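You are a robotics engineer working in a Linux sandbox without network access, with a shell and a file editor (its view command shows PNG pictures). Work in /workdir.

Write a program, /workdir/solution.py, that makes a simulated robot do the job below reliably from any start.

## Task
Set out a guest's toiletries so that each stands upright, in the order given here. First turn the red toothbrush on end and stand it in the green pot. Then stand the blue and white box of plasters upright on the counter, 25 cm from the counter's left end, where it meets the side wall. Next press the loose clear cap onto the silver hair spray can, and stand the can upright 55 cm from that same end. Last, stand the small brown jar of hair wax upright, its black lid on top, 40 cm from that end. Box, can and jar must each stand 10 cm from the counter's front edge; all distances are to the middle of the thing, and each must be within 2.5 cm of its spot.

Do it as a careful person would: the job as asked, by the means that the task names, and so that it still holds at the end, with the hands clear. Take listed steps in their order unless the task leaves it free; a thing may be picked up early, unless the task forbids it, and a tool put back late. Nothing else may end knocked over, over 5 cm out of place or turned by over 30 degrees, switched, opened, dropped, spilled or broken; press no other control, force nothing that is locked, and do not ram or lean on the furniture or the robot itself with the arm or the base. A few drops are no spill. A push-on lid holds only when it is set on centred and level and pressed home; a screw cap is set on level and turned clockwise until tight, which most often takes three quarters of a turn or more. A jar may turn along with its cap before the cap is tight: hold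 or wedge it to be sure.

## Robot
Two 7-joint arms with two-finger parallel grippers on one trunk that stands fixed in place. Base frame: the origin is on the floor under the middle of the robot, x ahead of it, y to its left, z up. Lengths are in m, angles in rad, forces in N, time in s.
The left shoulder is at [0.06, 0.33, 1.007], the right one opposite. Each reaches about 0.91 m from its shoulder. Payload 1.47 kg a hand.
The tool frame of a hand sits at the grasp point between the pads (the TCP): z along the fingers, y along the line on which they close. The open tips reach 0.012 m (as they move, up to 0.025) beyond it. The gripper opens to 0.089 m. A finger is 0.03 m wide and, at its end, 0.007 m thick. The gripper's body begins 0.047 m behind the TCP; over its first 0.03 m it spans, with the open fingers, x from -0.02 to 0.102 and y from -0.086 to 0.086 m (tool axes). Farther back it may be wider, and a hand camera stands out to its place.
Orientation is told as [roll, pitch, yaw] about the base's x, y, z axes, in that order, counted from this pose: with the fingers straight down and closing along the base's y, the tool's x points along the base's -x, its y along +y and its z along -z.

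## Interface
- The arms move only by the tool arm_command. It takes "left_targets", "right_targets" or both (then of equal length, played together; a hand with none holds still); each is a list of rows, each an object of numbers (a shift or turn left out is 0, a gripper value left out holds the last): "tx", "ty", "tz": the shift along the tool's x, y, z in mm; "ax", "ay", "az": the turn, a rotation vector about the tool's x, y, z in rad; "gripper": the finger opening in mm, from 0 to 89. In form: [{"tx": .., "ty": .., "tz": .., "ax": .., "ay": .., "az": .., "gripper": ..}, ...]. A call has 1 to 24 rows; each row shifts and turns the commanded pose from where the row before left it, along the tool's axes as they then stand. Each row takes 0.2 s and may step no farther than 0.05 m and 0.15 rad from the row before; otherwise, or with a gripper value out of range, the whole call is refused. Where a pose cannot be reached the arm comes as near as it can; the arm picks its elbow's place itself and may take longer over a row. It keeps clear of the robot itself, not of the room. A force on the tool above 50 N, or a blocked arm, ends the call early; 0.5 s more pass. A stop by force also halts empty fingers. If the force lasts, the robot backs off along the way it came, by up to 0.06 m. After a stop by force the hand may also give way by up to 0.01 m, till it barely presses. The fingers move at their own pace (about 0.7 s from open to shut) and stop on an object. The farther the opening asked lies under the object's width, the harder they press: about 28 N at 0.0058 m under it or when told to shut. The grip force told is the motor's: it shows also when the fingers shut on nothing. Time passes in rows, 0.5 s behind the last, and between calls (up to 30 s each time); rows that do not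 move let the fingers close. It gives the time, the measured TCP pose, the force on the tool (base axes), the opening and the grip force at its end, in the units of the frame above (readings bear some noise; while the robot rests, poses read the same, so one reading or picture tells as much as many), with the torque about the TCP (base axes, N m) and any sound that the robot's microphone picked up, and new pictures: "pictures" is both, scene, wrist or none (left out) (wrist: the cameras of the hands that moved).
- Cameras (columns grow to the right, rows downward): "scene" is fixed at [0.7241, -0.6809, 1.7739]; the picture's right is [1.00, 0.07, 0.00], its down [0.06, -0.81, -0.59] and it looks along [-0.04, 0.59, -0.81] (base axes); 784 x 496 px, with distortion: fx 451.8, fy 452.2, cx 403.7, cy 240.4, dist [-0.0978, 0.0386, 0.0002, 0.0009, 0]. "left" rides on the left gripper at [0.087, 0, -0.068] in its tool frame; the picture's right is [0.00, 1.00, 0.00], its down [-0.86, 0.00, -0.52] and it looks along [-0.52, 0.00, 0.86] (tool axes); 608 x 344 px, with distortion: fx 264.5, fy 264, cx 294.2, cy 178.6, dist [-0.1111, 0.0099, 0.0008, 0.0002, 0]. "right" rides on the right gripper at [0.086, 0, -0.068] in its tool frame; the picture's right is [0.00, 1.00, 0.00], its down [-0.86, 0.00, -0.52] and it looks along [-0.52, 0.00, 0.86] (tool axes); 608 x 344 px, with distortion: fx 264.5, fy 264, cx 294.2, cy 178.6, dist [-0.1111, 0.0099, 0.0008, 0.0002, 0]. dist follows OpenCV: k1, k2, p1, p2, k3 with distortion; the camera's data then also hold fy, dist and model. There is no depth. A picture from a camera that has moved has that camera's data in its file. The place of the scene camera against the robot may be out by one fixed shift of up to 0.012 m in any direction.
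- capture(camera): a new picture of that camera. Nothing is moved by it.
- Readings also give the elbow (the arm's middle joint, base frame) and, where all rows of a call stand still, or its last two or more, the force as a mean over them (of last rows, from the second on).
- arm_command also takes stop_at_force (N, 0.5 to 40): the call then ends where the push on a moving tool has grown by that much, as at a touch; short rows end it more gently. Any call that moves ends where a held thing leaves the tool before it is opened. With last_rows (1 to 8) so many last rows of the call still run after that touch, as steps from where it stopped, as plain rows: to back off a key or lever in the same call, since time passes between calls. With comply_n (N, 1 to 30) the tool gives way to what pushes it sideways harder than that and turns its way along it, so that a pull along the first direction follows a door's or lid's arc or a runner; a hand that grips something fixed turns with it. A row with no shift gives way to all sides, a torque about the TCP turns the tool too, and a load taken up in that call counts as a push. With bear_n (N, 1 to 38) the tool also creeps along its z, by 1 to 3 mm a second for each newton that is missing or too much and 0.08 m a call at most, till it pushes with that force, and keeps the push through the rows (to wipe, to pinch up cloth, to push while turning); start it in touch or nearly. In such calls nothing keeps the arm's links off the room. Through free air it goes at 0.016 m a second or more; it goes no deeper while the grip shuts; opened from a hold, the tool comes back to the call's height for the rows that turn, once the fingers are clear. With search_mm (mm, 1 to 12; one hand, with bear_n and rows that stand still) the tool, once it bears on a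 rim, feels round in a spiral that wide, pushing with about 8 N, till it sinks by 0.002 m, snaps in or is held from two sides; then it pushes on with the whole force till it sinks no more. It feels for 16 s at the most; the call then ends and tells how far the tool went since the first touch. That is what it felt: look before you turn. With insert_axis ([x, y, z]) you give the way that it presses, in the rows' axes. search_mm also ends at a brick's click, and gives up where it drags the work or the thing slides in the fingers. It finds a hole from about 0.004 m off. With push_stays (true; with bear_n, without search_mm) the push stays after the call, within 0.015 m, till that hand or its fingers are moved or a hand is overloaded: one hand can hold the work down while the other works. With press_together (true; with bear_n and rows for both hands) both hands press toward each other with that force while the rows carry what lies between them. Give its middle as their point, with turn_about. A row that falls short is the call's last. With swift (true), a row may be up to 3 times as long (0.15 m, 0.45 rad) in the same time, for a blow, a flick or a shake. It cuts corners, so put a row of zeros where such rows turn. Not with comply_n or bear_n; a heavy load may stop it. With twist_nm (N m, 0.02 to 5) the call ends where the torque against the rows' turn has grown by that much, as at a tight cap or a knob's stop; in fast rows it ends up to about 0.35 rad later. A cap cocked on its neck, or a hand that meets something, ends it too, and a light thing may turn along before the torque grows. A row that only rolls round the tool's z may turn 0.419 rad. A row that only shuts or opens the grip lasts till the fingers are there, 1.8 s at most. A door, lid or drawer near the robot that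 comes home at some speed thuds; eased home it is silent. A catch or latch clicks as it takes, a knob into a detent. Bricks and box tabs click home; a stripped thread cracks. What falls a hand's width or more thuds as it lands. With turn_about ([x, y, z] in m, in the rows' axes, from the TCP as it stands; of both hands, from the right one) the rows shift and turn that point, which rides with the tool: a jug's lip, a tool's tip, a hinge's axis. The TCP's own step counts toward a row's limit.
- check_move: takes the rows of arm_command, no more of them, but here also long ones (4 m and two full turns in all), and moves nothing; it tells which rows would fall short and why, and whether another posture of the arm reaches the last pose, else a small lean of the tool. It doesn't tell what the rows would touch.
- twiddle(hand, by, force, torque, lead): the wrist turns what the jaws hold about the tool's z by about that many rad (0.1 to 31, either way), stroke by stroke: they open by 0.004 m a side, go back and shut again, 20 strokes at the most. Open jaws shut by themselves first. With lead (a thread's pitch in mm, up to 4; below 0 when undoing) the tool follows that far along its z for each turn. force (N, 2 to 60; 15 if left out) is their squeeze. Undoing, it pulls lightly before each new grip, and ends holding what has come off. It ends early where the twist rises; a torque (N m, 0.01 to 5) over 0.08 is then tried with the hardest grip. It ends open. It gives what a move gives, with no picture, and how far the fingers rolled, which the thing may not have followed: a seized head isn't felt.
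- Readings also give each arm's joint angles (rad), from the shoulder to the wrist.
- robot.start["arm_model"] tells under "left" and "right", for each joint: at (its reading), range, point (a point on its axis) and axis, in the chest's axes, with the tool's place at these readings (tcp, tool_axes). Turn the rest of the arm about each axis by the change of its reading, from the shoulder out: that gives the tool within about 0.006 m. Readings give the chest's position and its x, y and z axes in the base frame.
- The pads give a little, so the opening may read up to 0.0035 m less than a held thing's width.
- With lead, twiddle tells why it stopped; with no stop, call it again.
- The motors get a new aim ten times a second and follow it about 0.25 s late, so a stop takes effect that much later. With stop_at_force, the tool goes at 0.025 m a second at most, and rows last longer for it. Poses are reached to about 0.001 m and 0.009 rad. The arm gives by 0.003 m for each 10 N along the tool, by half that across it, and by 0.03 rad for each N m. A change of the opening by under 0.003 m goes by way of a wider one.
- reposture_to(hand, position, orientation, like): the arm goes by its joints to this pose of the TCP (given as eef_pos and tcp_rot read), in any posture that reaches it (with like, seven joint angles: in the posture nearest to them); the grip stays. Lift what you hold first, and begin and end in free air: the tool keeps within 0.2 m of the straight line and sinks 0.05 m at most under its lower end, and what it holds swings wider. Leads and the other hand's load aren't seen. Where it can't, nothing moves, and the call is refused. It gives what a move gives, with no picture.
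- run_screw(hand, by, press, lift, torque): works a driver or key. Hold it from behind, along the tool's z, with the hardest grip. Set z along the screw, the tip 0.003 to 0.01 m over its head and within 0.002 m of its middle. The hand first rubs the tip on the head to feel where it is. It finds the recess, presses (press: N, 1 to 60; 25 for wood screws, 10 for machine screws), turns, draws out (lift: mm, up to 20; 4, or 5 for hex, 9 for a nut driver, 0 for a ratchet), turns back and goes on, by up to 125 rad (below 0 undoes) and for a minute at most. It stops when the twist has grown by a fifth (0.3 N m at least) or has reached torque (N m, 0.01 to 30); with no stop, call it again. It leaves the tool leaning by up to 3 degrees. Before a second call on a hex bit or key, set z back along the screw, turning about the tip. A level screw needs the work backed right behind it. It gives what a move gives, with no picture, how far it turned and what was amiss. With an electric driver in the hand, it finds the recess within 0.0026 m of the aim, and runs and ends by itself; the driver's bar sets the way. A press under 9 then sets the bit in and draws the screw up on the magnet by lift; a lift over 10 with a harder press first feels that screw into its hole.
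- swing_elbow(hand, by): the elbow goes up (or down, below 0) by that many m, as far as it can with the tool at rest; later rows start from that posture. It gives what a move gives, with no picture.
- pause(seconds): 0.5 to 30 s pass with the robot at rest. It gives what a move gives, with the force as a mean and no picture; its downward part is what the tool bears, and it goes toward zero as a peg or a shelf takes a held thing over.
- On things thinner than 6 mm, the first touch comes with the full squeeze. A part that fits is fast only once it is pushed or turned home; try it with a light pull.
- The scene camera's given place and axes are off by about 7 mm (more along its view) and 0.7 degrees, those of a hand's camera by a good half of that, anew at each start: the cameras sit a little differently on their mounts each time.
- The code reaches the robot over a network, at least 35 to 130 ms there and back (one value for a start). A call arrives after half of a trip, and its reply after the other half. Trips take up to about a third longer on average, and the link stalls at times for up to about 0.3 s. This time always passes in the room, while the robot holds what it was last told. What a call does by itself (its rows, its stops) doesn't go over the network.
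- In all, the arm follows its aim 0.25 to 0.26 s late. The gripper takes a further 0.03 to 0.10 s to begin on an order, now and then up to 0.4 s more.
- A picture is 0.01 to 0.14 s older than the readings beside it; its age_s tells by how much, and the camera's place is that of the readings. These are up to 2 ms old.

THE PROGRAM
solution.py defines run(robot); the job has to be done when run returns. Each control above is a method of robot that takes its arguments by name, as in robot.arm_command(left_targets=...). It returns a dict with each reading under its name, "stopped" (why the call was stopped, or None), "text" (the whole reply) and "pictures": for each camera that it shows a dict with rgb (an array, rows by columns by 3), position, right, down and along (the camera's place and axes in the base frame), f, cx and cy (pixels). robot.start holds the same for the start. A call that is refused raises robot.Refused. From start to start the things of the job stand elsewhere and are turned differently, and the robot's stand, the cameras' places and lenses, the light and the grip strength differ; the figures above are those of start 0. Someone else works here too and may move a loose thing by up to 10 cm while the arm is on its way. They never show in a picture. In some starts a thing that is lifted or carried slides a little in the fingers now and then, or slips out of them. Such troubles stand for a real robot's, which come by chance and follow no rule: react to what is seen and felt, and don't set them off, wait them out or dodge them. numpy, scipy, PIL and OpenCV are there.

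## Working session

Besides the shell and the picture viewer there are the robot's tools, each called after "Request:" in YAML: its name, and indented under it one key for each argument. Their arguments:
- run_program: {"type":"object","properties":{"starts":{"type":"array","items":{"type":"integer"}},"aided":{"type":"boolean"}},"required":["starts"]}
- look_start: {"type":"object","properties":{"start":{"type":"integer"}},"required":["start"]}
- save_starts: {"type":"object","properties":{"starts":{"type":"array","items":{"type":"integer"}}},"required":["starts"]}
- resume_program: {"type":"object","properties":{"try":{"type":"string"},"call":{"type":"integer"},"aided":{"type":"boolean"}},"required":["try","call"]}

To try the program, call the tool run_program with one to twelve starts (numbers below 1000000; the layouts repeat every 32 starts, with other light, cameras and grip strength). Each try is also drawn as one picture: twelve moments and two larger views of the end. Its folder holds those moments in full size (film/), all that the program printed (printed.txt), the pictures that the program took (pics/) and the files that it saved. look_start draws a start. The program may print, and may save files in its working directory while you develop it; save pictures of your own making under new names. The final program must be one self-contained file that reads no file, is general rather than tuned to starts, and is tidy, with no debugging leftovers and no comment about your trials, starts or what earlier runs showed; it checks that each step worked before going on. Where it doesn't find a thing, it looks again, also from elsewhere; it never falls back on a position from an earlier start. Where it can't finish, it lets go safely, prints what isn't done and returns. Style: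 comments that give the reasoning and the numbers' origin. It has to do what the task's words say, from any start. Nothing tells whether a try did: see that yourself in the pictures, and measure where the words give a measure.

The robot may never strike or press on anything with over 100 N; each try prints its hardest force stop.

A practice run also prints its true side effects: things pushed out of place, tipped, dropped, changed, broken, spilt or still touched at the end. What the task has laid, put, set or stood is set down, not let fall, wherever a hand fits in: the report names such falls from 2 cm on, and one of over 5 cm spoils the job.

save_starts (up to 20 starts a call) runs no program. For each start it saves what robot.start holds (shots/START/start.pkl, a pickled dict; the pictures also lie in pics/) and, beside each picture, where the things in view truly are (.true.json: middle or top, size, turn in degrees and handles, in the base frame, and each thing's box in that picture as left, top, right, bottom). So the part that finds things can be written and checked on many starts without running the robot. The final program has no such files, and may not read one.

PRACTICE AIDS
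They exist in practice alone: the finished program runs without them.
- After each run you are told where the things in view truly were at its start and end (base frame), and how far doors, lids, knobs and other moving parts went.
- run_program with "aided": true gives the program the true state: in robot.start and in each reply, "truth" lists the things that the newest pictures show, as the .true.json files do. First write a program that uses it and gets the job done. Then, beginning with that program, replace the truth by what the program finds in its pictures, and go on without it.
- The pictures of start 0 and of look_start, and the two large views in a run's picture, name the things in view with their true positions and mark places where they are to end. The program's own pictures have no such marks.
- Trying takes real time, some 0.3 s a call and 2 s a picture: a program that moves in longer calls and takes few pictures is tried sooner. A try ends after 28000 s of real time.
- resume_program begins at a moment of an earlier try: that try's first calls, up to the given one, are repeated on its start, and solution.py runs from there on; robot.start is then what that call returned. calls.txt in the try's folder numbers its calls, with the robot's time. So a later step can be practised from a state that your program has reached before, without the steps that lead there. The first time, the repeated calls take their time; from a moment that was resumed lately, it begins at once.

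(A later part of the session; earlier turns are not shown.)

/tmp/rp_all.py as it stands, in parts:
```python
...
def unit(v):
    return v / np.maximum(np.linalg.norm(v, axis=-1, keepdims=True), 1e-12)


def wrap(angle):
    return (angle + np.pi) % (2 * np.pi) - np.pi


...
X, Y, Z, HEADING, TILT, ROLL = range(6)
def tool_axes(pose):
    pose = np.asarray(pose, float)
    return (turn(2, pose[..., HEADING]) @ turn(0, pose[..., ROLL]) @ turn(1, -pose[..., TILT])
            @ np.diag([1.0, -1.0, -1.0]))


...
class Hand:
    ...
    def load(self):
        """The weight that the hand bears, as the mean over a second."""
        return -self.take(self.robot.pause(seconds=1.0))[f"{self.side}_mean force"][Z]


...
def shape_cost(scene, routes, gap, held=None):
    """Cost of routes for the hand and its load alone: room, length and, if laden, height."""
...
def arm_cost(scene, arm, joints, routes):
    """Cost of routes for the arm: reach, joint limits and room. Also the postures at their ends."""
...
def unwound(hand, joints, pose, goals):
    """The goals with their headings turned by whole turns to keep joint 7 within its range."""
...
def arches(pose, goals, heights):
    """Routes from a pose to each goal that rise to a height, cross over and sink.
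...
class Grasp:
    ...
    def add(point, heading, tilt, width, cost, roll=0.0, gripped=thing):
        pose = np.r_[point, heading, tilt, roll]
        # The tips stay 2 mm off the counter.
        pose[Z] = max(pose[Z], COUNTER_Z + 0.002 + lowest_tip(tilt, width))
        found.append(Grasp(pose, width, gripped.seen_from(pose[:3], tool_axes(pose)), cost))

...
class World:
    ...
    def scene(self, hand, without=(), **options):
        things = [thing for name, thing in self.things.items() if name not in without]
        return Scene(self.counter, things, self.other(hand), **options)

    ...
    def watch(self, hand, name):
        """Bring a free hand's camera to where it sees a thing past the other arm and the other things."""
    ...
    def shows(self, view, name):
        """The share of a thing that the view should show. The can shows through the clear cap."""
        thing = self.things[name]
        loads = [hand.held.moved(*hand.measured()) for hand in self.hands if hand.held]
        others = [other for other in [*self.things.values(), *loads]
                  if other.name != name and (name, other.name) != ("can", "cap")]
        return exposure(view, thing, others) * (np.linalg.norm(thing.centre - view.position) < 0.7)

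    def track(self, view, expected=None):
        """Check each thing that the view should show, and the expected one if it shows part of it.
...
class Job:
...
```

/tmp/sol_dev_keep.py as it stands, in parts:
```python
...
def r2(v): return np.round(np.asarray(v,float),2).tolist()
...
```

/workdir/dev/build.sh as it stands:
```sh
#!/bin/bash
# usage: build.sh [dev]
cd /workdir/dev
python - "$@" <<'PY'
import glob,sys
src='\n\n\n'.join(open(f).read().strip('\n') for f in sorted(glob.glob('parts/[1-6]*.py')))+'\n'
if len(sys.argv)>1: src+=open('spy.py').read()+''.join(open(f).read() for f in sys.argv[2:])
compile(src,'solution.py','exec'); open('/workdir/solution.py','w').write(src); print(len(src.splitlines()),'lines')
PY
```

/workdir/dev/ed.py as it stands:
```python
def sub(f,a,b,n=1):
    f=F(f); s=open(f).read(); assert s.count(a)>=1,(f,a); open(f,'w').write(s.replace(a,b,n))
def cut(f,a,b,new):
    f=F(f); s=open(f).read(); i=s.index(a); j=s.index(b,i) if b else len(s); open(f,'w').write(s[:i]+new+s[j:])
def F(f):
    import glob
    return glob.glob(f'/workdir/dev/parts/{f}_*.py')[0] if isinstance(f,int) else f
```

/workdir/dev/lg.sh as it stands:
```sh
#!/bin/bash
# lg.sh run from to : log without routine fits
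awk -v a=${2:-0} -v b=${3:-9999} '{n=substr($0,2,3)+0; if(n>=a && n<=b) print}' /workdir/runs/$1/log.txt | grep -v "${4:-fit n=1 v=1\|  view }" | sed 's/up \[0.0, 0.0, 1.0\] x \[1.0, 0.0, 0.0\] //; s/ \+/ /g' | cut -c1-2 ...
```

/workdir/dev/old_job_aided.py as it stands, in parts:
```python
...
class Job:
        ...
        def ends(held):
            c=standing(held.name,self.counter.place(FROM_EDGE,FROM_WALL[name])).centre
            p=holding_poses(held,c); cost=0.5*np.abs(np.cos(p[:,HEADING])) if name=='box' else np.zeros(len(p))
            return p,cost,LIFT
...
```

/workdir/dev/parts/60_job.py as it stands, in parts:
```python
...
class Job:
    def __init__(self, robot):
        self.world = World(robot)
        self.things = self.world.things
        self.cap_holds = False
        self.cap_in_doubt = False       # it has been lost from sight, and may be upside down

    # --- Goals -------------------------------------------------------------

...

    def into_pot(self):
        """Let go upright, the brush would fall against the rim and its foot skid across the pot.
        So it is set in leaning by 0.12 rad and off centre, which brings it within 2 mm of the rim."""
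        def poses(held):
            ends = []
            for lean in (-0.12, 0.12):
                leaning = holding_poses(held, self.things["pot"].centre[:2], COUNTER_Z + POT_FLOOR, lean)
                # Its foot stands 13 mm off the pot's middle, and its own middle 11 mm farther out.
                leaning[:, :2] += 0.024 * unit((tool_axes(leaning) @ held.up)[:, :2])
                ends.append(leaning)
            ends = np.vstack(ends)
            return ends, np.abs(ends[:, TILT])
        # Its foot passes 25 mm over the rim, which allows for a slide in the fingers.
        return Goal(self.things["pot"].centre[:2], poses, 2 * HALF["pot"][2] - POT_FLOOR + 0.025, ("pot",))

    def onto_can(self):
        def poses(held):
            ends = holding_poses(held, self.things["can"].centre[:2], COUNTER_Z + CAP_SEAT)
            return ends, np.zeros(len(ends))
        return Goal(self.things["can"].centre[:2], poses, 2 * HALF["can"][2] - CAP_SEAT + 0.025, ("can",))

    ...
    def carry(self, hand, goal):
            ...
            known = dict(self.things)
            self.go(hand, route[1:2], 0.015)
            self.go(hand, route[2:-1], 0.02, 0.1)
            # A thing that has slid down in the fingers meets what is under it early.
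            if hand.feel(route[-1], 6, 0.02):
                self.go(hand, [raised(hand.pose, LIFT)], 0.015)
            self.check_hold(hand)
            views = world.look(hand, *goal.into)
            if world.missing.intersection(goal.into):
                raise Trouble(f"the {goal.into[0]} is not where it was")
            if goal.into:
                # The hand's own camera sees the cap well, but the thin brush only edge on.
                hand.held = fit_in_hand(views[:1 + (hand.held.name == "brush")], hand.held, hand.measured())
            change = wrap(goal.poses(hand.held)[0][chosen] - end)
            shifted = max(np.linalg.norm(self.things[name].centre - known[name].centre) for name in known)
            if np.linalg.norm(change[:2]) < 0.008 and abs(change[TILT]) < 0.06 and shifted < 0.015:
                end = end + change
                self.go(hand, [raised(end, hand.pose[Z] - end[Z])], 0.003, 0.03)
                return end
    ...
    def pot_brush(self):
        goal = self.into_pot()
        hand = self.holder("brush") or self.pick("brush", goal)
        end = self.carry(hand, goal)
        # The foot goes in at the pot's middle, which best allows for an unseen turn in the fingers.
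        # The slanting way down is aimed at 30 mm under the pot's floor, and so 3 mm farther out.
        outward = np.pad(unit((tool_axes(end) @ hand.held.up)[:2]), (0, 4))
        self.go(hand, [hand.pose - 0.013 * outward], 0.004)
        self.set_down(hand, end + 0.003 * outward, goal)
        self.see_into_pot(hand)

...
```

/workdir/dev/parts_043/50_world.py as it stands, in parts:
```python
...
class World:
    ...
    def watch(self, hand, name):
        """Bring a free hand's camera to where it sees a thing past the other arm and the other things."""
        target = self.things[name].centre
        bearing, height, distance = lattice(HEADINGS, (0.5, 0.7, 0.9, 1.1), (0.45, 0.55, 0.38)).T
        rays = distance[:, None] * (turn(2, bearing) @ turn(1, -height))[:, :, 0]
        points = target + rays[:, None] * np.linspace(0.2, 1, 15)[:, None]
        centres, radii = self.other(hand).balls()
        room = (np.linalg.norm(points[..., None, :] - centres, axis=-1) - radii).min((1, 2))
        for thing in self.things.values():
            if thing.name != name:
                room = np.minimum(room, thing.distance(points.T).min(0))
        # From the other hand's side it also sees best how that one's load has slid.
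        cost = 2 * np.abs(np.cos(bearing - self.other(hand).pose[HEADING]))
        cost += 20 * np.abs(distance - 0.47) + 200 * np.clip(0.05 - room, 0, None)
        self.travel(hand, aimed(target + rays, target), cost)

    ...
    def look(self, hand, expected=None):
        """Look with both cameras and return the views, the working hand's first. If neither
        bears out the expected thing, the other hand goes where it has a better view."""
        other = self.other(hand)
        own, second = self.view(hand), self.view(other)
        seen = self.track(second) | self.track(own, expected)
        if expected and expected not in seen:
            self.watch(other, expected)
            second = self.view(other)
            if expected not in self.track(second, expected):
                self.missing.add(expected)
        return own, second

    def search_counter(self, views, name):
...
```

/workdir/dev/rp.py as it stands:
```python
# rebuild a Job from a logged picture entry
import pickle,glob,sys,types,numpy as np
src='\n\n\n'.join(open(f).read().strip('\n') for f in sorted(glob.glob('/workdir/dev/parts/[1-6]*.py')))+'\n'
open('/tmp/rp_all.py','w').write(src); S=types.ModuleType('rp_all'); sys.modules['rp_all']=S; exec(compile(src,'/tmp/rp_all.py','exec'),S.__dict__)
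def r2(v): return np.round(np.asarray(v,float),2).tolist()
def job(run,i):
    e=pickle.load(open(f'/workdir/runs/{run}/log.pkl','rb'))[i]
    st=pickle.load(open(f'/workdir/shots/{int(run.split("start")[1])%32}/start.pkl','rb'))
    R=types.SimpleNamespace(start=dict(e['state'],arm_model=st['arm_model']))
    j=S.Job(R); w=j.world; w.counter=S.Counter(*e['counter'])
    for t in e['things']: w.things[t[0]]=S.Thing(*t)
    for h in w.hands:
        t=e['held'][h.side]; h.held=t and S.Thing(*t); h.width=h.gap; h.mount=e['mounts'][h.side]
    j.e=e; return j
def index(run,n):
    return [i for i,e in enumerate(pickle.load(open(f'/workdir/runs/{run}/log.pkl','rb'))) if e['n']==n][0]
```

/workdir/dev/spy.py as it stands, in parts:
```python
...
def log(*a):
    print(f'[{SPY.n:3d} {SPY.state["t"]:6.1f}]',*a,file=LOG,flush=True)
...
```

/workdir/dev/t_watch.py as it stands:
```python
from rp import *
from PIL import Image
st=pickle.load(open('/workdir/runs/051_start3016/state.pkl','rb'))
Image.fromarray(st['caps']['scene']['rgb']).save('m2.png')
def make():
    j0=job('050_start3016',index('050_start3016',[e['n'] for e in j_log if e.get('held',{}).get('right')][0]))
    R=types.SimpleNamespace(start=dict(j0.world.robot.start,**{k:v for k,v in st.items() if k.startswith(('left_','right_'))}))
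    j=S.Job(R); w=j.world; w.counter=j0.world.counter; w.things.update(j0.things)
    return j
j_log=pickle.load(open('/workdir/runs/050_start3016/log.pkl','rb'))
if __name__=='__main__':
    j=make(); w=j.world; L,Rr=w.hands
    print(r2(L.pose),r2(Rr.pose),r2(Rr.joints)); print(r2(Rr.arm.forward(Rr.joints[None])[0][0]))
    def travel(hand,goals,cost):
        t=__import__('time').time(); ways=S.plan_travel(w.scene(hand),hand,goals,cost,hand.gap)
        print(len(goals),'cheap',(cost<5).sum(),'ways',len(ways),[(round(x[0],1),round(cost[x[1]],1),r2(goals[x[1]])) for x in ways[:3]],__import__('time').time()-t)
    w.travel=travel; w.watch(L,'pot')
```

View /workdir/dev/m2.png

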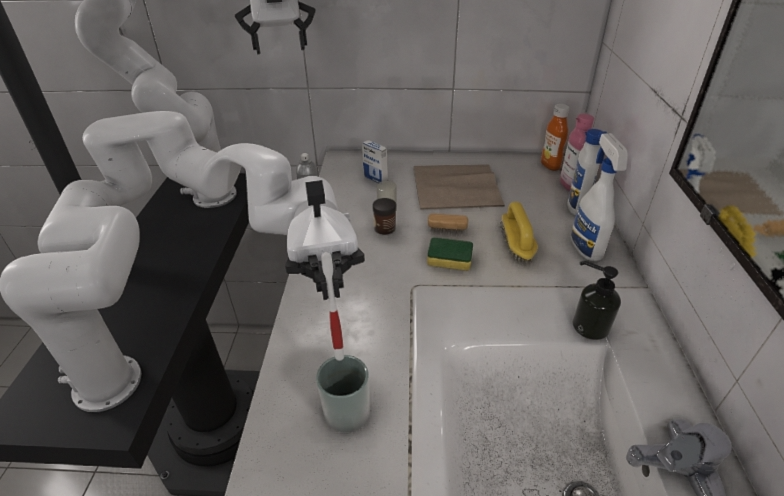

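```bash
cd /workdir/dev; export OMP_NUM_THREADS=1 OPENBLAS_NUM_THREADS=1; cp -r parts parts_049; python - <<'E'
from ed import *
sub(50,"(0.5, 0.7, 0.9, 1.1), (0.45, 0.55, 0.38)).T","(0.5, 0.7, 0.9, 1.1), (0.45, 0.55, 0.38, 0.66)).T")
E
python t_watch.py | tail -1; cat > t_w2.py <<'E'
from t_watch import *
j=make(); w=j.world; L,Rr=w.hands
def travel(hand,goals,cost):
    sc=w.scene(hand); wound=S.unwound(hand,hand.joints,hand.pose,goals)
    routes,index=S.arches(hand.pose,wound,[S.OVER_ALL]); sh=S.shape_cost(sc,routes,hand.gap); ac,_=S.arm_cost(sc,hand.arm,hand.joints,routes)
    ok=np.isfinite(sh+ac); print(ok.sum(),[(round(cost[i],1),round(sh[i]+ac[i],1),r2(goals[i])) for i in np.nonzero(ok)[0]], 'rank',[int((cost<cost[i]).sum()) for i in np.nonzero(ok)[0]])
w.travel=travel; w.watch(L,'pot')
E
python t_w2.py
```

```text
384 cheap 268 ways 10 [(np.float64(13.1), np.float64(12.7), [0.54, 0.05, 1.17, 1.57, -0.53, 0.0]), (np.float64(13.1), np.float64(12.7), [0.54, 0.05, 1.17, 1.57, -0.53, 0.0]), (np.float64(14.9), np.float64(12.4), [0.26, -0.14, 1.26, 2.36, -0.33, 0.0])] 1.0309150218963623
5 [(np.float64(12.7), np.float64(0.3), [0.54, 0.05, 1.17, 1.57, -0.53, 0.0]), (np.float64(23.5), np.float64(0.2), [0.42, 0.03, 1.17, 1.83, -0.53, 0.0]), (np.float64(23.9), np.float64(1.3), [0.44, -0.03, 1.26, 1.83, -0.33, 0.0]), (np.float64(22.6), np.float64(1.8), [0.34, -0.07, 1.26, 2.09, -0.33, 0.0]), (np.float64(12.4), np.float64(2.5), [0.26, -0.14, 1.26, 2.36, -0.33, 0.0])] rank [333, 380, 382, 377, 330]
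```

```bash
cd /workdir/dev; export OMP_NUM_THREADS=1 OPENBLAS_NUM_THREADS=1; python - <<'E'
from ed import *
sub(50,'''            if expected not in self.track(second, expected):
                self.missing.add(expected)
        return own, second
''','''            # A thing that is hidden counts as gone, unless that has proved wrong before.
            hidden = max(self.shows(view, expected) for view in (own, second)) < 0.75
            if expected not in self.track(second, expected) and not (hidden and expected in self.faint):
                self.missing.add(expected)
        return own, second
''')
sub(60,'''        self.cap_in_doubt = False       # it has been lost from sight, and may be upside down
''','''        self.cap_in_doubt = False       # it has been lost from sight, and may be upside down
        self.blind = {"pot": [], "can": []}     # headings at which the hand over it could not make it out
''')
sub(60,'''            return ends, np.abs(ends[:, TILT])
''','''            return ends, np.abs(ends[:, TILT]) + self.blindness("pot", ends)
''')
sub(60,'''            return ends, np.zeros(len(ends))
''','''            return ends, self.blindness("can", ends)
''')
sub(60,'''    def into_pot(self):
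''','''    def blindness(self, name, ends):
        """A cost on poses like those in which the arm may have hidden this thing from the cameras."""
        return 4.0 * (np.abs(wrap(ends[:, HEADING, None] - self.blind[name])) < 0.7).sum(1)

    def into_pot(self):
''')
sub(60,'''            if world.missing.intersection(goal.into):
''','''            if world.missing.intersection(goal.into):
                self.blind[goal.into[0]].append(end[HEADING])
''')
E
cat > hook_blind.py <<'E'


# test: the first tries over the pot find no viewpoint
_w=World.watch
def _nw(self,hand,name):
    if name=='pot': log('!! watch suppressed'); return
    _w(self,hand,name)
World.watch=_nw
E
./build.sh dev hook_blind.py
```

```text
2044 lines
```

Request:
run_program:
  starts: [3016,3008]
  aided: true

```text
start 3016: the program ran to its end; ended at 285 s after 160 calls; force stops 0; side effects: none; picture: runs/052_start3016/film.png
truly, at the start (base frame, m): toothbrush middle [0.448, -0.154, 0.824], turned 24.0 degrees; toothbrush pot top [0.543, -0.419, 0.822], turned 127.0 degrees; box of plasters middle [0.542, 0.31, 0.868], turned -40.0 degrees; short counter top [0.765, 0.17, 0.816], turned -90.0 degrees; hair spray can middle [0.41, 0.073, 0.91], turned 25.0 degrees; hair wax tin middle [0.58, 0.08, 0.85], turned -90.0 degrees; spray button middle [0.41, 0.073, 1.013], slid to -0.0 (shut 0.0, open 0.003); wax tin lid middle [0.58, 0.08, 0.88], turned -90.0 degrees; hair spray cap middle [0.58, 0.18, 0.846], turned -90.0 degrees
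truly, at the end (base frame, m): toothbrush middle [0.561, -0.4, 0.916], turned 50.0 degrees; toothbrush pot top [0.543, -0.419, 0.822], turned 127.0 degrees; box of plasters middle [0.481, 0.236, 0.868], turned -89.0 degrees; short counter top [0.765, 0.17, 0.816], turned -90.0 degrees; hair spray can middle [0.477, -0.067, 0.91], turned -65.0 degrees; hair wax tin middle [0.48, 0.085, 0.85], turned -90.0 degrees; spray button middle [0.477, -0.067, 1.013], slid to -0.0 (shut 0.0, open 0.003); hair spray cap middle [0.477, -0.067, 0.997], turned 105.0 degrees; wax tin lid middle [0.48, 0.085, 0.88], turned -90.0 degrees; toothbrush pot middle [0.543, -0.419, 0.866], turned 127.0 degrees; nail brush middle [0.73, 0.08, 0.833], turned -5.0 degrees; sponge middle [0.73, -0.03, 0.832]
truly, parts that move: spray button slides from 0 (shut) to 3 (open) mm: -0 at the start, -0 to -0 on the way, -0 at the end; top towel drawer slides from 0 (shut) to 400 (open) mm: 0 at the start, 0 to 0 on the way, 0 at the end; left cupboard door turns from 0 (shut) to 95 (open) degrees: 0 at the start, 0 to 0 on the way, 0 at the end; second towel drawer slides from 0 (shut) to 400 (open) mm: 0 at the start, 0 to 0 on the way, 0 at the end
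Starting anew, as the pot is not where it was.
Done: the toothbrush stands in the pot, and box, capped can and jar stand on their spots.
['missing pot']

start 3008: the program ran to its end; ended at 309 s after 160 calls; force stops 0; side effects: none; picture: runs/052_start3008/film.png
truly, at the start (base frame, m): toothbrush middle [0.555, -0.188, 0.824], turned -165.0 degrees; toothbrush pot top [0.521, -0.435, 0.822], turned 84.0 degrees; box of plasters middle [0.568, 0.338, 0.868], turned -40.0 degrees; short counter top [0.815, 0.17, 0.816], turned -90.0 degrees; hair spray can middle [0.645, -0.111, 0.91], turned -167.0 degrees; hair wax tin middle [0.63, 0.08, 0.85], turned -90.0 degrees; spray button middle [0.645, -0.111, 1.013], slid to -0.0 (shut 0.0, open 0.003); wax tin lid middle [0.63, 0.08, 0.88], turned -90.0 degrees; hair spray cap middle [0.63, 0.18, 0.846], turned -90.0 degrees; toothbrush pot middle [0.521, -0.435, 0.866], turned 84.0 degrees
truly, at the end (base frame, m): toothbrush middle [0.521, -0.409, 0.9], turned 76.0 degrees; toothbrush pot top [0.521, -0.435, 0.822], turned 84.0 degrees; box of plasters middle [0.53, 0.23, 0.868], turned -90.0 degrees; short counter top [0.815, 0.17, 0.816], turned -90.0 degrees; hair spray can middle [0.531, -0.07, 0.91], turned -122.0 degrees; hair wax tin middle [0.531, 0.081, 0.85], turned -90.0 degrees; spray button middle [0.531, -0.07, 1.013], slid to -0.0 (shut 0.0, open 0.003); hair spray cap middle [0.531, -0.07, 0.997], turned 180.0 degrees; wax tin lid middle [0.531, 0.081, 0.88], turned -90.0 degrees; toothbrush pot middle [0.521, -0.435, 0.866], turned 84.0 degrees; nail brush middle [0.78, 0.08, 0.833], turned -5.0 degrees; sponge middle [0.78, -0.03, 0.832]
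truly, parts that move: spray button slides from 0 (shut) to 3 (open) mm: -0 at the start, -0 to -0 on the way, -0 at the end; left cupboard door turns from 0 (shut) to 95 (open) degrees: 0 at the start, 0 to 0 on the way, 0 at the end; soap pump slides from 0 (shut) to 15 (open) mm: -0 at the start, -0 to -0 on the way, -0 at the end; drain stopper slides from 0 (shut) to 11 (open) mm: -0 at the start, -0 to -0 on the way, -0 at the end; top towel drawer slides from 0 (shut) to 400 (open) mm: 0 at the start, 0 to 0 on the way, 0 at the end; second towel drawer slides from 0 (shut) to 400 (open) mm: 0 at the start, 0 to 0 on the way, 0 at the end
Starting anew, as the pot is not where it was.
Done: the toothbrush stands in the pot, and box, capped can and jar stand on their spots.
['missing pot']
```

```bash
cd /workdir/dev; ./lg.sh 052_start3008 20 85 | grep -v "fit n=" | cut -c1-190; python - <<'E'
import pickle,cv2,numpy as np
L=pickle.load(open('/workdir/runs/052_start3008/log.pkl','rb'))
sel=[e for e in L if 58<=e['n']<=80 or e is L[-2]]
print([(e['n'],e['cam']) for e in sel])
ims=[cv2.imdecode(e['pic']['png'],1)[...,::-1] for e in sel if e['cam']=='right'][:6]
while len(ims)<6: ims.append(ims[0]*0)
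cv2.imwrite('m1.png',np.vstack([np.hstack(ims[:3]),np.hstack(ims[3:])]))
E
```

```text
[ 22 47.6] feel 2 True short of aim [0.3, -0.7, 6.8] F [-0.1, 0.8, 0.3] gap 0.0158
[ 24 49.4] holding brush 0.0094 err [-1.7, -0.5, -2.0] tilt 3 yaw -166.0
[ 28 60.9] feel 6 False short of aim [-0.5, 1.2, -0.5] F [-0.3, 0.2, -1.1] gap 0.0093
[ 30 60.9] !! watch suppressed
[ 31 60.9] !! TROUBLE the pot is not where it was
[ 33 79.0] feel 6 False short of aim [-0.3, -0.2, 0.0] F [-0.6, -0.5, -0.6] gap 0.0093
[ 35 79.0] carried to [0.62, -0.33, 0.84, 2.09, -0.0, 0.0] 0.0093 2.7s brush err [0.2, -0.5, -1.0] tilt 5 yaw -60.0
[ 36 81.3] feel 2.5 True short of aim [-0.1, 1.1, 33.0] F [-0.4, 0.6, -0.1] gap 0.0093
[ 37 82.3] let go brush [600.4, -298.2, 826.0] up [0.5, -0.86, -0.0] x [-0.0, -0.0, -1.0] err [-0.6, -0.2, 2.0] tilt 0 yaw -60.0
[ 40 84.3] !! find missing {'pot'}
[ 45 94.2] plan_pick right brush [0.62, -0.33, 0.84, -1.05, 0.0, 0.0] 2.3s
[ 54 108.7] feel 4 False short of aim [-0.2, 0.0, 0.2] F [-0.4, 0.4, 0.0] gap 0.0244
[ 57 111.6] feel 2 True short of aim [0.1, 0.0, 6.9] F [0.5, 0.0, 0.2] gap 0.0161
[ 59 113.5] holding brush 0.0102 err [-0.7, 2.3, -2.0] tilt 2 yaw -59.0
[ 62 121.8] feel 6 False short of aim [-0.4, 0.5, -0.2] F [0.9, 0.5, 0.6] gap 0.0102
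[ 64 121.8] !! watch suppressed
[ 65 121.8] inhand brush shift [2.0, 0.0, 0.0] turn -0.000 | old err [0.2, -1.8, -2.1] tilt 97 yaw 80.0 | new err [0.2, -1.6, -0.1] tilt 97 yaw 80.0
[ 66 123.8] carried to [0.52, -0.39, 0.95, -1.57, 1.69, 0.0] 0.0102 1.4s brush err [0.2, -1.7, -0.1] tilt 97 yaw 80.0
[ 69 133.2] feel 2.5 True short of aim [-0.8, -2.0, 28.8] F [0.1, 0.5, 0.4] gap 0.0102
[ 71 134.6] let go brush [518.9, -410.4, 915.9] up [0.0, 0.12, 0.99] x [0.01, -0.99, 0.12] err [-2.1, -1.4, 15.9] tilt 122 yaw 75.0
[ 74 143.5] straightened right [0.88, -0.82, -0.74, 2.1, -0.65, 1.2, 0.26] -> [0.21, -0.55, -0.38, 2.14, -0.14, 1.02, -0.12] [0.2, -0.1, -0.2, -6.0, -1.0, -4.4]
[ 75 143.5] inpot s=0.84 brush [522.0, -409.6, 906.3] up [0.12, 0.45, 0.89] x [0.0, 0.89, -0.45] err [1.0, -0.6, 6.3] tilt 121 yaw 76.0
[ 76 149.4] plan_pick left box [0.57, 0.34, 0.91, 8.7, 0.52, 0.0] 8.3s
[ 85 169.6] feel 4 False short of aim [-0.2, 0.4, 0.4] F [-0.3, 0.1, 0.5] gap 0.056
[(63, 'right'), (64, 'left'), (65, 'left'), (70, 'left'), (75, 'right'), (79, 'left'), (80, 'right'), (157, 'right')]
```

View /workdir/dev/m1.png

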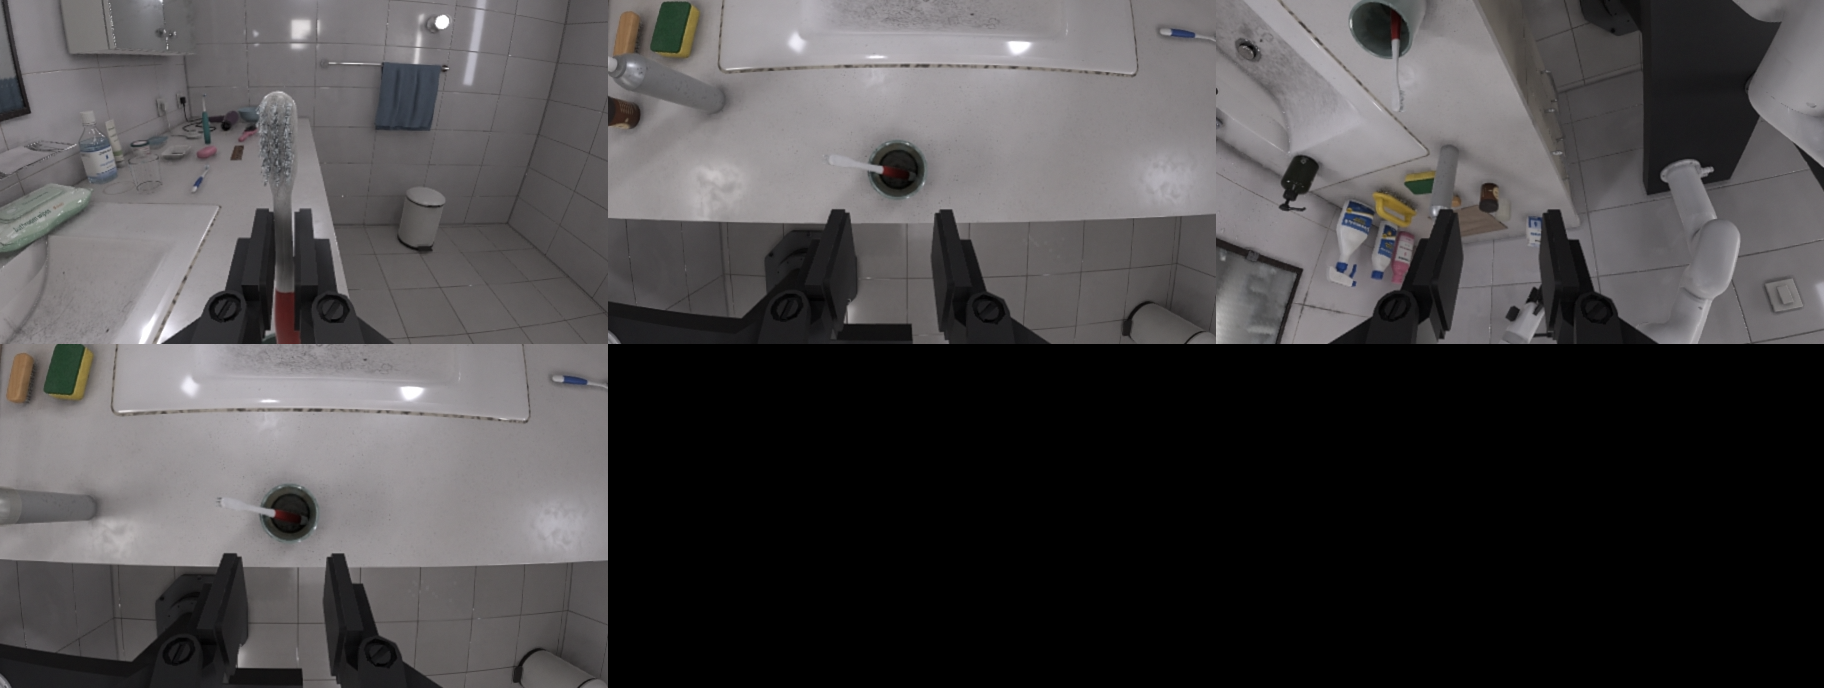

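```bash
cd /workdir/dev; cat hook_rel.py; python - <<'E'
import pickle,glob,numpy as np,collections
rows=[]
for f in sorted(glob.glob('/workdir/runs/0[2345]*/log.pkl')):
    if f.split('/')[-2][:3] in('044','045'): continue
    try: L=pickle.load(open(f,'rb'))
    except Exception: continue
    if not L: continue
    T=L[-1]['truth']
    if 'toothbrush' not in T or 'toothbrush pot' not in T: continue
    b=T['toothbrush']; p=T['toothbrush pot']['centre']
    if b['centre'][2]<.88: continue
    rows.append((b['tilt'],round(1000*np.hypot(b['centre'][0]-p[0],b['centre'][1]-p[1])),f.split('/')[-2][:3]))
d=collections.defaultdict(list)
for t,o,r in rows: d[t].append(f'{o}')
for t in sorted(d): print(t,' '.join(d[t]))
print(b)
E
```

```text
def true_brush(j,hand):
    for h in (hand,j.world.other(hand)):
        j.world.robot.capture(camera=h.side)
        if 'toothbrush' in SPY.log[-1]['fresh']: break
    t=SPY.T['toothbrush']; e,y=np.radians([t['tilt'],t['yaw']])
    return np.array(t['centre']),np.array([np.cos(e)*np.cos(y),np.cos(e)*np.sin(y),np.sin(e)]),t
def pot_brush(j):
    goal=j.into_pot(); hand=j.holder('brush') or j.pick('brush',goal); end=j.carry(hand,goal)
    pot=np.array(SPY.T['toothbrush pot']['centre'][:2]); held=hand.held; width=hand.width
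    up=tool_axes(end)@held.up; out=unit(up[:2]); base=np.arctan2(held.up[0],-held.up[2]); sign=np.sign(wrap(end[TILT]-base))
    inner=abs(end[TILT])<np.pi/2
    def pose_for(centre,up,held):
        p=end.copy(); p[HEADING]+=wrap(np.arctan2(up[1],up[0])-np.arctan2(out[1],out[0])); p[TILT]=wrap(base+sign*np.arccos(up[2]))
        p[:3]=centre-tool_axes(p)@held.centre; return p
    res=[]; first=True; side=np.array([-out[1],out[0]])
    for lean,off,lat in CONFIGS:
        u=np.r_[out*np.sin(lean),np.cos(lean)]
        p=pose_for(np.r_[pot+out*off*1e-3+side*lat*1e-3,COUNTER_Z+POT_FLOOR+.095*u[2]],u,held)
        if first: hand.move([raised(p,hand.pose[Z]-p[Z])],.005,.03); first=False
        hand.move([raised(p,.012)],.005,.04); hand.feel(raised(p,-.03),TOUCH)
        c0,u0,t0=true_brush(j,hand)
        hand.grip(width+.025); hand.load()
        c,u1,t=true_brush(j,hand); pot1=np.array(SPY.T['toothbrush pot']['centre'][:2])
        res.append(f"{off},{lat}:{1e3*(c0[:2]-pot)@out:.0f},{1e3*(c0[:2]-pot)@side:.0f}>{1e3*(c[:2]-pot1)@out:.0f},{1e3*(c[:2]-pot1)@side:.0f} z{1e3*c[2]:.0f}"); pot=pot1
        if c[2]<.912: break
        u1=unit(c-(c0-.095*u))
        hand.move([pose_for(c,u1,held)] if 0 else [hand.pose+np.r_[(c-c0)[:2]*1.36,0,0,0,0]],.005,.05); hand.grip(0)
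        if hand.gap<.004: break
        c2,_,_=true_brush(j,hand); u1=unit(c2-(c0-.095*u)); pos,ax=hand.measured()
        upt=ax.T@u1; upt[1]=0; upt=unit(upt); cc=ax.T@(c2-pos)
        held=replace(held,centre=cc,axes=np.c_[np.cross([0,1,0],upt),[0,1,0],upt]); base=np.arctan2(upt[0],-upt[2])
        hand.move([raised(hand.pose,.008)],.004)
    log('RESULT inner',inner,' | '.join(res)); hand.held=None; raise Stuck('test over')
CONFIGS=[(.12,o,l) for o,l in((24,0),(21,0),(24,4),(27,0),(24,-4),(18,0),(20,4),(27,-4),(16,0))]
Job.pot_brush=pot_brush
57 18
72 25
74 25 26 26
75 26 26 25 25 26 25
76 26 26 26 25 25 26 26 26 25 25 26 26 26
77 25 26 26 26 26 26 25 25 26 26
78 25 26 26 26 26 26 25 25
79 26 26 24 25 26 26
80 26 26 26 26 26 26 27 25 26
81 26 26 26
82 26
84 26
87 26
121 26
{'name': 'toothbrush', 'centre': [0.561, -0.4, 0.916], 'size': [0.19, 0.015, 0.017], 'yaw': 50.0, 'tilt': 81, 'foot_top_z': [0.821, 1.011], 'handles': [[0.56, -0.402, 0.878]]}
```

```bash
cd /workdir/dev; python - <<'E'
from ed import *
sub(60,'''                # Its foot stands 13 mm off the pot's middle, and its own middle 11 mm farther out.
                leaning[:, :2] += 0.024 * unit((tool_axes(leaning) @ held.up)[:, :2])
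''','''                # The shaft stands 17 mm off the pot's middle and passes the rim 11 mm farther out.
                # It runs 4 mm behind the brush's middle, on the side that lay on the counter.
                axes = tool_axes(leaning)[:, :2]
                leaning[:, :2] += 0.028 * unit(axes @ held.up) - 0.004 * axes[..., 2]
''')
sub(60,"and so 3 mm farther out.","and so 4 mm farther out.")
sub(60,"hand.pose - 0.013 * outward","hand.pose - 0.017 * outward")
sub(60,"end + 0.003 * outward","end + 0.004 * outward")
E
cat > hook_tow.py <<'E'


_ip=Job.into_pot
def _ip2(j):
    g=_ip(j); f=g.poses
    def poses(held):
        e,c=f(held); return e,c+6*(np.abs(e[:,TILT])<np.pi/2)
    g.poses=poses; return g
Job.into_pot=_ip2
CONFIGS=[(.12,o,l) for o,l in((32,0),(29,0),(32,4),(35,0),(32,-4),(27,0),(29,4),(35,-4),(25,0))]
E
./build.sh dev hook_rel.py hook_tow.py
```

```text
2084 lines
```

Request:
run_program:
  starts: [3012,3021,3003,3008]
  aided: true

```text
start 3012: the program ran to its end; ended at 169 s after 129 calls; force stops 0; side effects: toothbrush is still touched; picture: runs/053_start3012/film.png
truly, at the start (base frame, m): toothbrush middle [0.574, -0.319, 0.824], turned 39.0 degrees; toothbrush pot top [0.535, -0.159, 0.822], turned 32.0 degrees; box of plasters middle [0.411, 0.365, 0.868], turned -40.0 degrees; short counter top [0.765, 0.27, 0.816], turned -90.0 degrees; hair spray can middle [0.493, 0.071, 0.91], turned -133.0 degrees; hair wax tin middle [0.58, 0.18, 0.85], turned -90.0 degrees; spray button middle [0.493, 0.071, 1.013], slid to -0.0 (shut 0.0, open 0.003); toothbrush pot middle [0.535, -0.159, 0.866], turned 32.0 degrees; wax tin lid middle [0.58, 0.18, 0.88], turned -90.0 degrees
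truly, at the end (base frame, m): toothbrush middle [0.545, -0.191, 0.921], turned -75.0 degrees; toothbrush pot top [0.535, -0.159, 0.822], turned 31.0 degrees; box of plasters middle [0.411, 0.365, 0.868], turned -40.0 degrees; short counter top [0.765, 0.27, 0.816], turned -90.0 degrees; hair spray can middle [0.493, 0.071, 0.91], turned -133.0 degrees; hair wax tin middle [0.58, 0.18, 0.85], turned -90.0 degrees; toothbrush pot middle [0.535, -0.159, 0.866], turned 31.0 degrees; spray button middle [0.493, 0.071, 1.013], slid to -0.0 (shut 0.0, open 0.003); sponge middle [0.73, 0.07, 0.832]; wax tin lid middle [0.58, 0.18, 0.88], turned -90.0 degrees; hair spray cap middle [0.58, 0.28, 0.846], turned -90.0 degrees; soap pump middle [0.982, -0.126, 0.959], slid to -0.0 (shut 0.0, open 0.015)
truly, parts that move: spray button slides from 0 (shut) to 3 (open) mm: -0 at the start, -0 to -0 on the way, -0 at the end; soap pump slides from 0 (shut) to 15 (open) mm: -0 at the start, -0 to -0 on the way, -0 at the end; drain stopper slides from 0 (shut) to 11 (open) mm: -0 at the start, -0 to -0 on the way, -0 at the end
Starting anew, as the brush has moved.
Starting anew, as the brush has moved.
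Stopped: test over. Not done: stand the toothbrush in the pot; stand the box on its spot; press the cap onto the can; stand the can on its spot; stand the jar on its spot.

start 3021: the program ran to its end; ended at 163 s after 122 calls; force stops 0; side effects: toothbrush is still touched; picture: runs/053_start3021/film.png
truly, at the start (base frame, m): toothbrush middle [0.438, -0.424, 0.824], turned 96.0 degrees; toothbrush pot top [0.607, -0.209, 0.822], turned -28.0 degrees; box of plasters middle [0.565, 0.319, 0.868], turned -40.0 degrees; short counter top [0.765, 0.22, 0.816], turned -90.0 degrees; hair spray can middle [0.446, 0.07, 0.91], turned -54.0 degrees; hair wax tin middle [0.58, 0.13, 0.85], turned -90.0 degrees; spray button middle [0.446, 0.07, 1.013], slid to -0.0 (shut 0.0, open 0.003); toothbrush pot middle [0.607, -0.209, 0.866], turned -28.0 degrees; wax tin lid middle [0.58, 0.13, 0.88], turned -90.0 degrees; hair spray cap middle [0.58, 0.23, 0.846], turned -90.0 degrees
truly, at the end (base frame, m): toothbrush middle [0.61, -0.246, 0.923], turned -91.0 degrees; toothbrush pot top [0.609, -0.212, 0.822], turned -34.0 degrees; box of plasters middle [0.565, 0.319, 0.868], turned -40.0 degrees; short counter top [0.765, 0.22, 0.816], turned -90.0 degrees; hair spray can middle [0.446, 0.07, 0.91], turned -54.0 degrees; hair wax tin middle [0.58, 0.13, 0.85], turned -90.0 degrees; spray button middle [0.446, 0.07, 1.013], slid to -0.0 (shut 0.0, open 0.003); toothbrush pot middle [0.609, -0.212, 0.866], turned -34.0 degrees; wax tin lid middle [0.58, 0.13, 0.88], turned -90.0 degrees; sponge middle [0.73, 0.02, 0.832]; hair spray cap middle [0.58, 0.23, 0.846], turned -90.0 degrees; soap pump middle [0.982, -0.176, 0.959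], slid to -0.0 (shut 0.0, open 0.015); hand wash bottle middle [0.989, -0.182, 0.878], turned -90.0 degrees; nail brush middle [0.73, 0.13, 0.833], turned -5.0 degrees
truly, parts that move: spray button slides from 0 (shut) to 3 (open) mm: -0 at the start, -0 to -0 on the way, -0 at the end; left cupboard door turns from 0 (shut) to 95 (open) degrees: 0 at the start, 0 to 0 on the way, 0 at the end; soap pump slides from 0 (shut) to 15 (open) mm: -0 at the start, -0 to -0 on the way, -0 at the end
Stopped: test over. Not done: stand the toothbrush in the pot; stand the box on its spot; press the cap onto the can; stand the can on its spot; stand the jar on its spot.

start 3003: the program ran to its end; ended at 168 s after 125 calls; force stops 0; side effects: toothbrush is still touched; picture: runs/053_start3003/film.png
truly, at the start (base frame, m): toothbrush middle [0.465, -0.421, 0.824], turned 63.0 degrees; box of plasters middle [0.551, 0.385, 0.868], turned -40.0 degrees; short counter top [0.765, 0.17, 0.816], turned -90.0 degrees; hair spray can middle [0.404, -0.105, 0.91], turned -34.0 degrees; hair wax tin middle [0.58, 0.08, 0.85], turned -90.0 degrees; spray button middle [0.404, -0.105, 1.013], slid to -0.0 (shut 0.0, open 0.003); wax tin lid middle [0.58, 0.08, 0.88], turned -90.0 degrees; hair spray cap middle [0.58, 0.18, 0.846], turned -90.0 degrees; toothbrush pot middle [0.453, -0.233, 0.866], turned -125.0 degrees
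truly, at the end (base frame, m): toothbrush middle [0.47, -0.26, 0.92], turned -59.0 degrees; box of plasters middle [0.551, 0.385, 0.868], turned -40.0 degrees; short counter top [0.765, 0.17, 0.816], turned -90.0 degrees; hair spray can middle [0.404, -0.105, 0.91], turned -34.0 degrees; hair wax tin middle [0.58, 0.08, 0.85], turned -90.0 degrees; toothbrush pot middle [0.453, -0.234, 0.866], turned -124.0 degrees; spray button middle [0.404, -0.105, 1.013], slid to -0.0 (shut 0.0, open 0.003); wax tin lid middle [0.58, 0.08, 0.88], turned -90.0 degrees; hair spray cap middle [0.58, 0.18, 0.846], turned -90.0 degrees; sponge middle [0.73, -0.03, 0.832]; nail brush middle [0.73, 0.08, 0.833], turned -5.0 degrees
truly, parts that move: spray button slides from 0 (shut) to 3 (open) mm: -0 at the start, -0 to -0 on the way, -0 at the end; left cupboard door turns from 0 (shut) to 95 (open) degrees: 0 at the start, 0 to 0 on the way, 0 at the end
Stopped: test over. Not done: stand the toothbrush in the pot; stand the box on its spot; press the cap onto the can; stand the can on its spot; stand the jar on its spot.

start 3008: the program ran to its end; ended at 110 s after 64 calls; force stops 0; side effects: none; picture: runs/053_start3008/film.png
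truly, at the start (base frame, m): toothbrush middle [0.555, -0.188, 0.824], turned -165.0 degrees; toothbrush pot top [0.521, -0.435, 0.822], turned 84.0 degrees; box of plasters middle [0.568, 0.338, 0.868], turned -40.0 degrees; short counter top [0.815, 0.17, 0.816], turned -90.0 degrees; hair spray can middle [0.645, -0.111, 0.91], turned -167.0 degrees; hair wax tin middle [0.63, 0.08, 0.85], turned -90.0 degrees; spray button middle [0.645, -0.111, 1.013], slid to -0.0 (shut 0.0, open 0.003); wax tin lid middle [0.63, 0.08, 0.88], turned -90.0 degrees; hair spray cap middle [0.63, 0.18, 0.846], turned -90.0 degrees; toothbrush pot middle [0.521, -0.435, 0.866], turned 84.0 degrees
truly, at the end (base frame, m): toothbrush middle [0.541, -0.423, 0.901], turned 35.0 degrees; toothbrush pot top [0.52, -0.435, 0.822], turned 85.0 degrees; box of plasters middle [0.568, 0.338, 0.868], turned -40.0 degrees; short counter top [0.815, 0.17, 0.816], turned -90.0 degrees; hair spray can middle [0.645, -0.111, 0.91], turned -167.0 degrees; hair wax tin middle [0.63, 0.08, 0.85], turned -90.0 degrees; toothbrush pot middle [0.52, -0.435, 0.866], turned 85.0 degrees; spray button middle [0.645, -0.111, 1.013], slid to -0.0 (shut 0.0, open 0.003); wax tin lid middle [0.63, 0.08, 0.88], turned -90.0 degrees; sponge middle [0.78, -0.03, 0.832]; hair spray cap middle [0.63, 0.18, 0.846], turned -90.0 degrees
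truly, parts that move: spray button slides from 0 (shut) to 3 (open) mm: -0 at the start, -0 to -0 on the way, -0 at the end; left cupboard door turns from 0 (shut) to 95 (open) degrees: 0 at the start, 0 to 0 on the way, 0 at the end; top towel drawer slides from 0 (shut) to 400 (open) mm: 0 at the start, 0 to 0 on the way, 0 at the end
Stopped: test over. Not done: stand the toothbrush in the pot; stand the box on its spot; press the cap onto the can; stand the can on its spot; stand the jar on its spot.
```

```bash
cd /workdir/runs; grep -h "RESULT\|carried to\|Error" 053_*/log.txt | cut -c1-330
```

```text
[ 33   70.8]   carried to [0.48, -0.28, 0.95, 2.09, 1.69, 0.0] 0.0095 2.4s brush err [-0.3, 1.6, -0.6] tilt 97 yaw -60.0
[125  168.1] RESULT inner False 32,0:33,1>34,0 z916 | 29,0:29,1>33,1 z915 | 32,4:31,3>33,3 z916 | 35,0:36,1>33,-0 z916 | 32,-4:32,-4>33,-4 z915 | 27,0:26,-0>33,-1 z914 | 29,4:29,5>33,3 z915 | 35,-4:34,-3>33,-5 z914 | 25,0:26,-0>33,-0 z912
[ 34   74.5]   carried to [0.47, -0.47, 0.95, -2.62, -1.69, 0.0] 0.0094 2.5s brush err [1.8, 0.4, 1.0] tilt 97 yaw -153.0
[ 64  110.2] RESULT inner False 32,0:33,0>34,-0 z916 | 29,0:28,-0>34,-0 z915 | 32,4:32,5>33,-4 z915
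[ 42   78.4]   carried to [0.55, -0.21, 0.95, 1.83, 1.69, 0.0] 0.01 1.4s brush err [-0.2, 2.0, -4.5] tilt 97 yaw -75.0
[129  169.0] RESULT inner False 32,0:34,1>34,1 z916 | 29,0:29,-0>34,1 z915 | 32,4:31,4>33,4 z915 | 35,0:34,1>34,1 z916 | 32,-4:33,-3>33,-3 z916 | 27,0:27,-0>34,-0 z914 | 29,4:29,3>34,1 z915 | 35,-4:33,-3>33,-3 z915 | 25,0:24,0>34,1 z913
[ 33   70.6]   carried to [0.61, -0.26, 0.95, 1.57, 1.69, 0.0] 0.0096 2.2s brush err [0.4, 0.9, 3.8] tilt 98 yaw -91.0
[122  162.5] RESULT inner False 32,0:34,0>34,0 z916 | 29,0:30,0>34,0 z915 | 32,4:32,2>34,2 z915 | 35,0:34,0>34,0 z916 | 32,-4:32,-3>34,-3 z915 | 27,0:27,-2>34,-2 z915 | 29,4:30,5>34,3 z916 | 35,-4:36,-4>33,-6 z916 | 25,0:25,1>34,1 z915
```

```bash
cd /workdir/dev; ./build.sh; cp ../solution.py final_v4.py; wc -l ../solution.py; awk 'length>120' ../solution.py | wc -l; grep -n -i -E "debug|trial|start [0-9]|hook|spy|truth|TODO|open\(" ../solution.py | head -20; python -m py_compile ../solution.py && echo ok
```

```text
1942 lines
1942 ../solution.py
0
1058:def search(views, name, placed, trials, steps, trust=0.0):
1060:    the trials are parameters on a lattice with the given steps. Its colours get at least trust."""
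1061:    def edges(trials, blur):
1062:        return edge_score(views, name, *placed(trials), blur)[0]
1064:    def colours(trials):
1065:        return np.concatenate([np.maximum(colour_score(views, name, *placed(trials[k:k + 20000])), trust)
1066:                               for k in range(0, len(trials), 20000)])
1068:    def fine(trials):
1069:        return edges(trials, 0.6) * colours(trials)
1072:    colour = colours(trials)
1074:    trials = trials[kept[np.argsort(-edges(trials[kept], 3.0) * colour[kept])[:60]]]
1075:    trials = (trials[:, None] + lattice(*np.outer(steps, [-1 / 3, 0, 1 / 3]))).reshape(-1, len(steps))
1076:    rough = edges(trials, 1.5) * colours(trials)
1079:        start = trials[np.argmax(rough)]
1080:        rough[np.all(np.abs(trials - start) <= steps, axis=1)] = -1
1090:    def placed(trials):
1091:        centres = np.c_[trials[:, :2], np.full(len(trials), thing.centre[2])]
1092:        return centres, turn(2, trials[:, 2:].sum(1)) @ thing.axes
1099:    trials = np.c_[np.repeat(places, len(yaws), 0), np.tile(yaws, len(places))]
1100:    return search(views, thing.name, placed, trials, [GRID, GRID, SWING], trust)
ok
```

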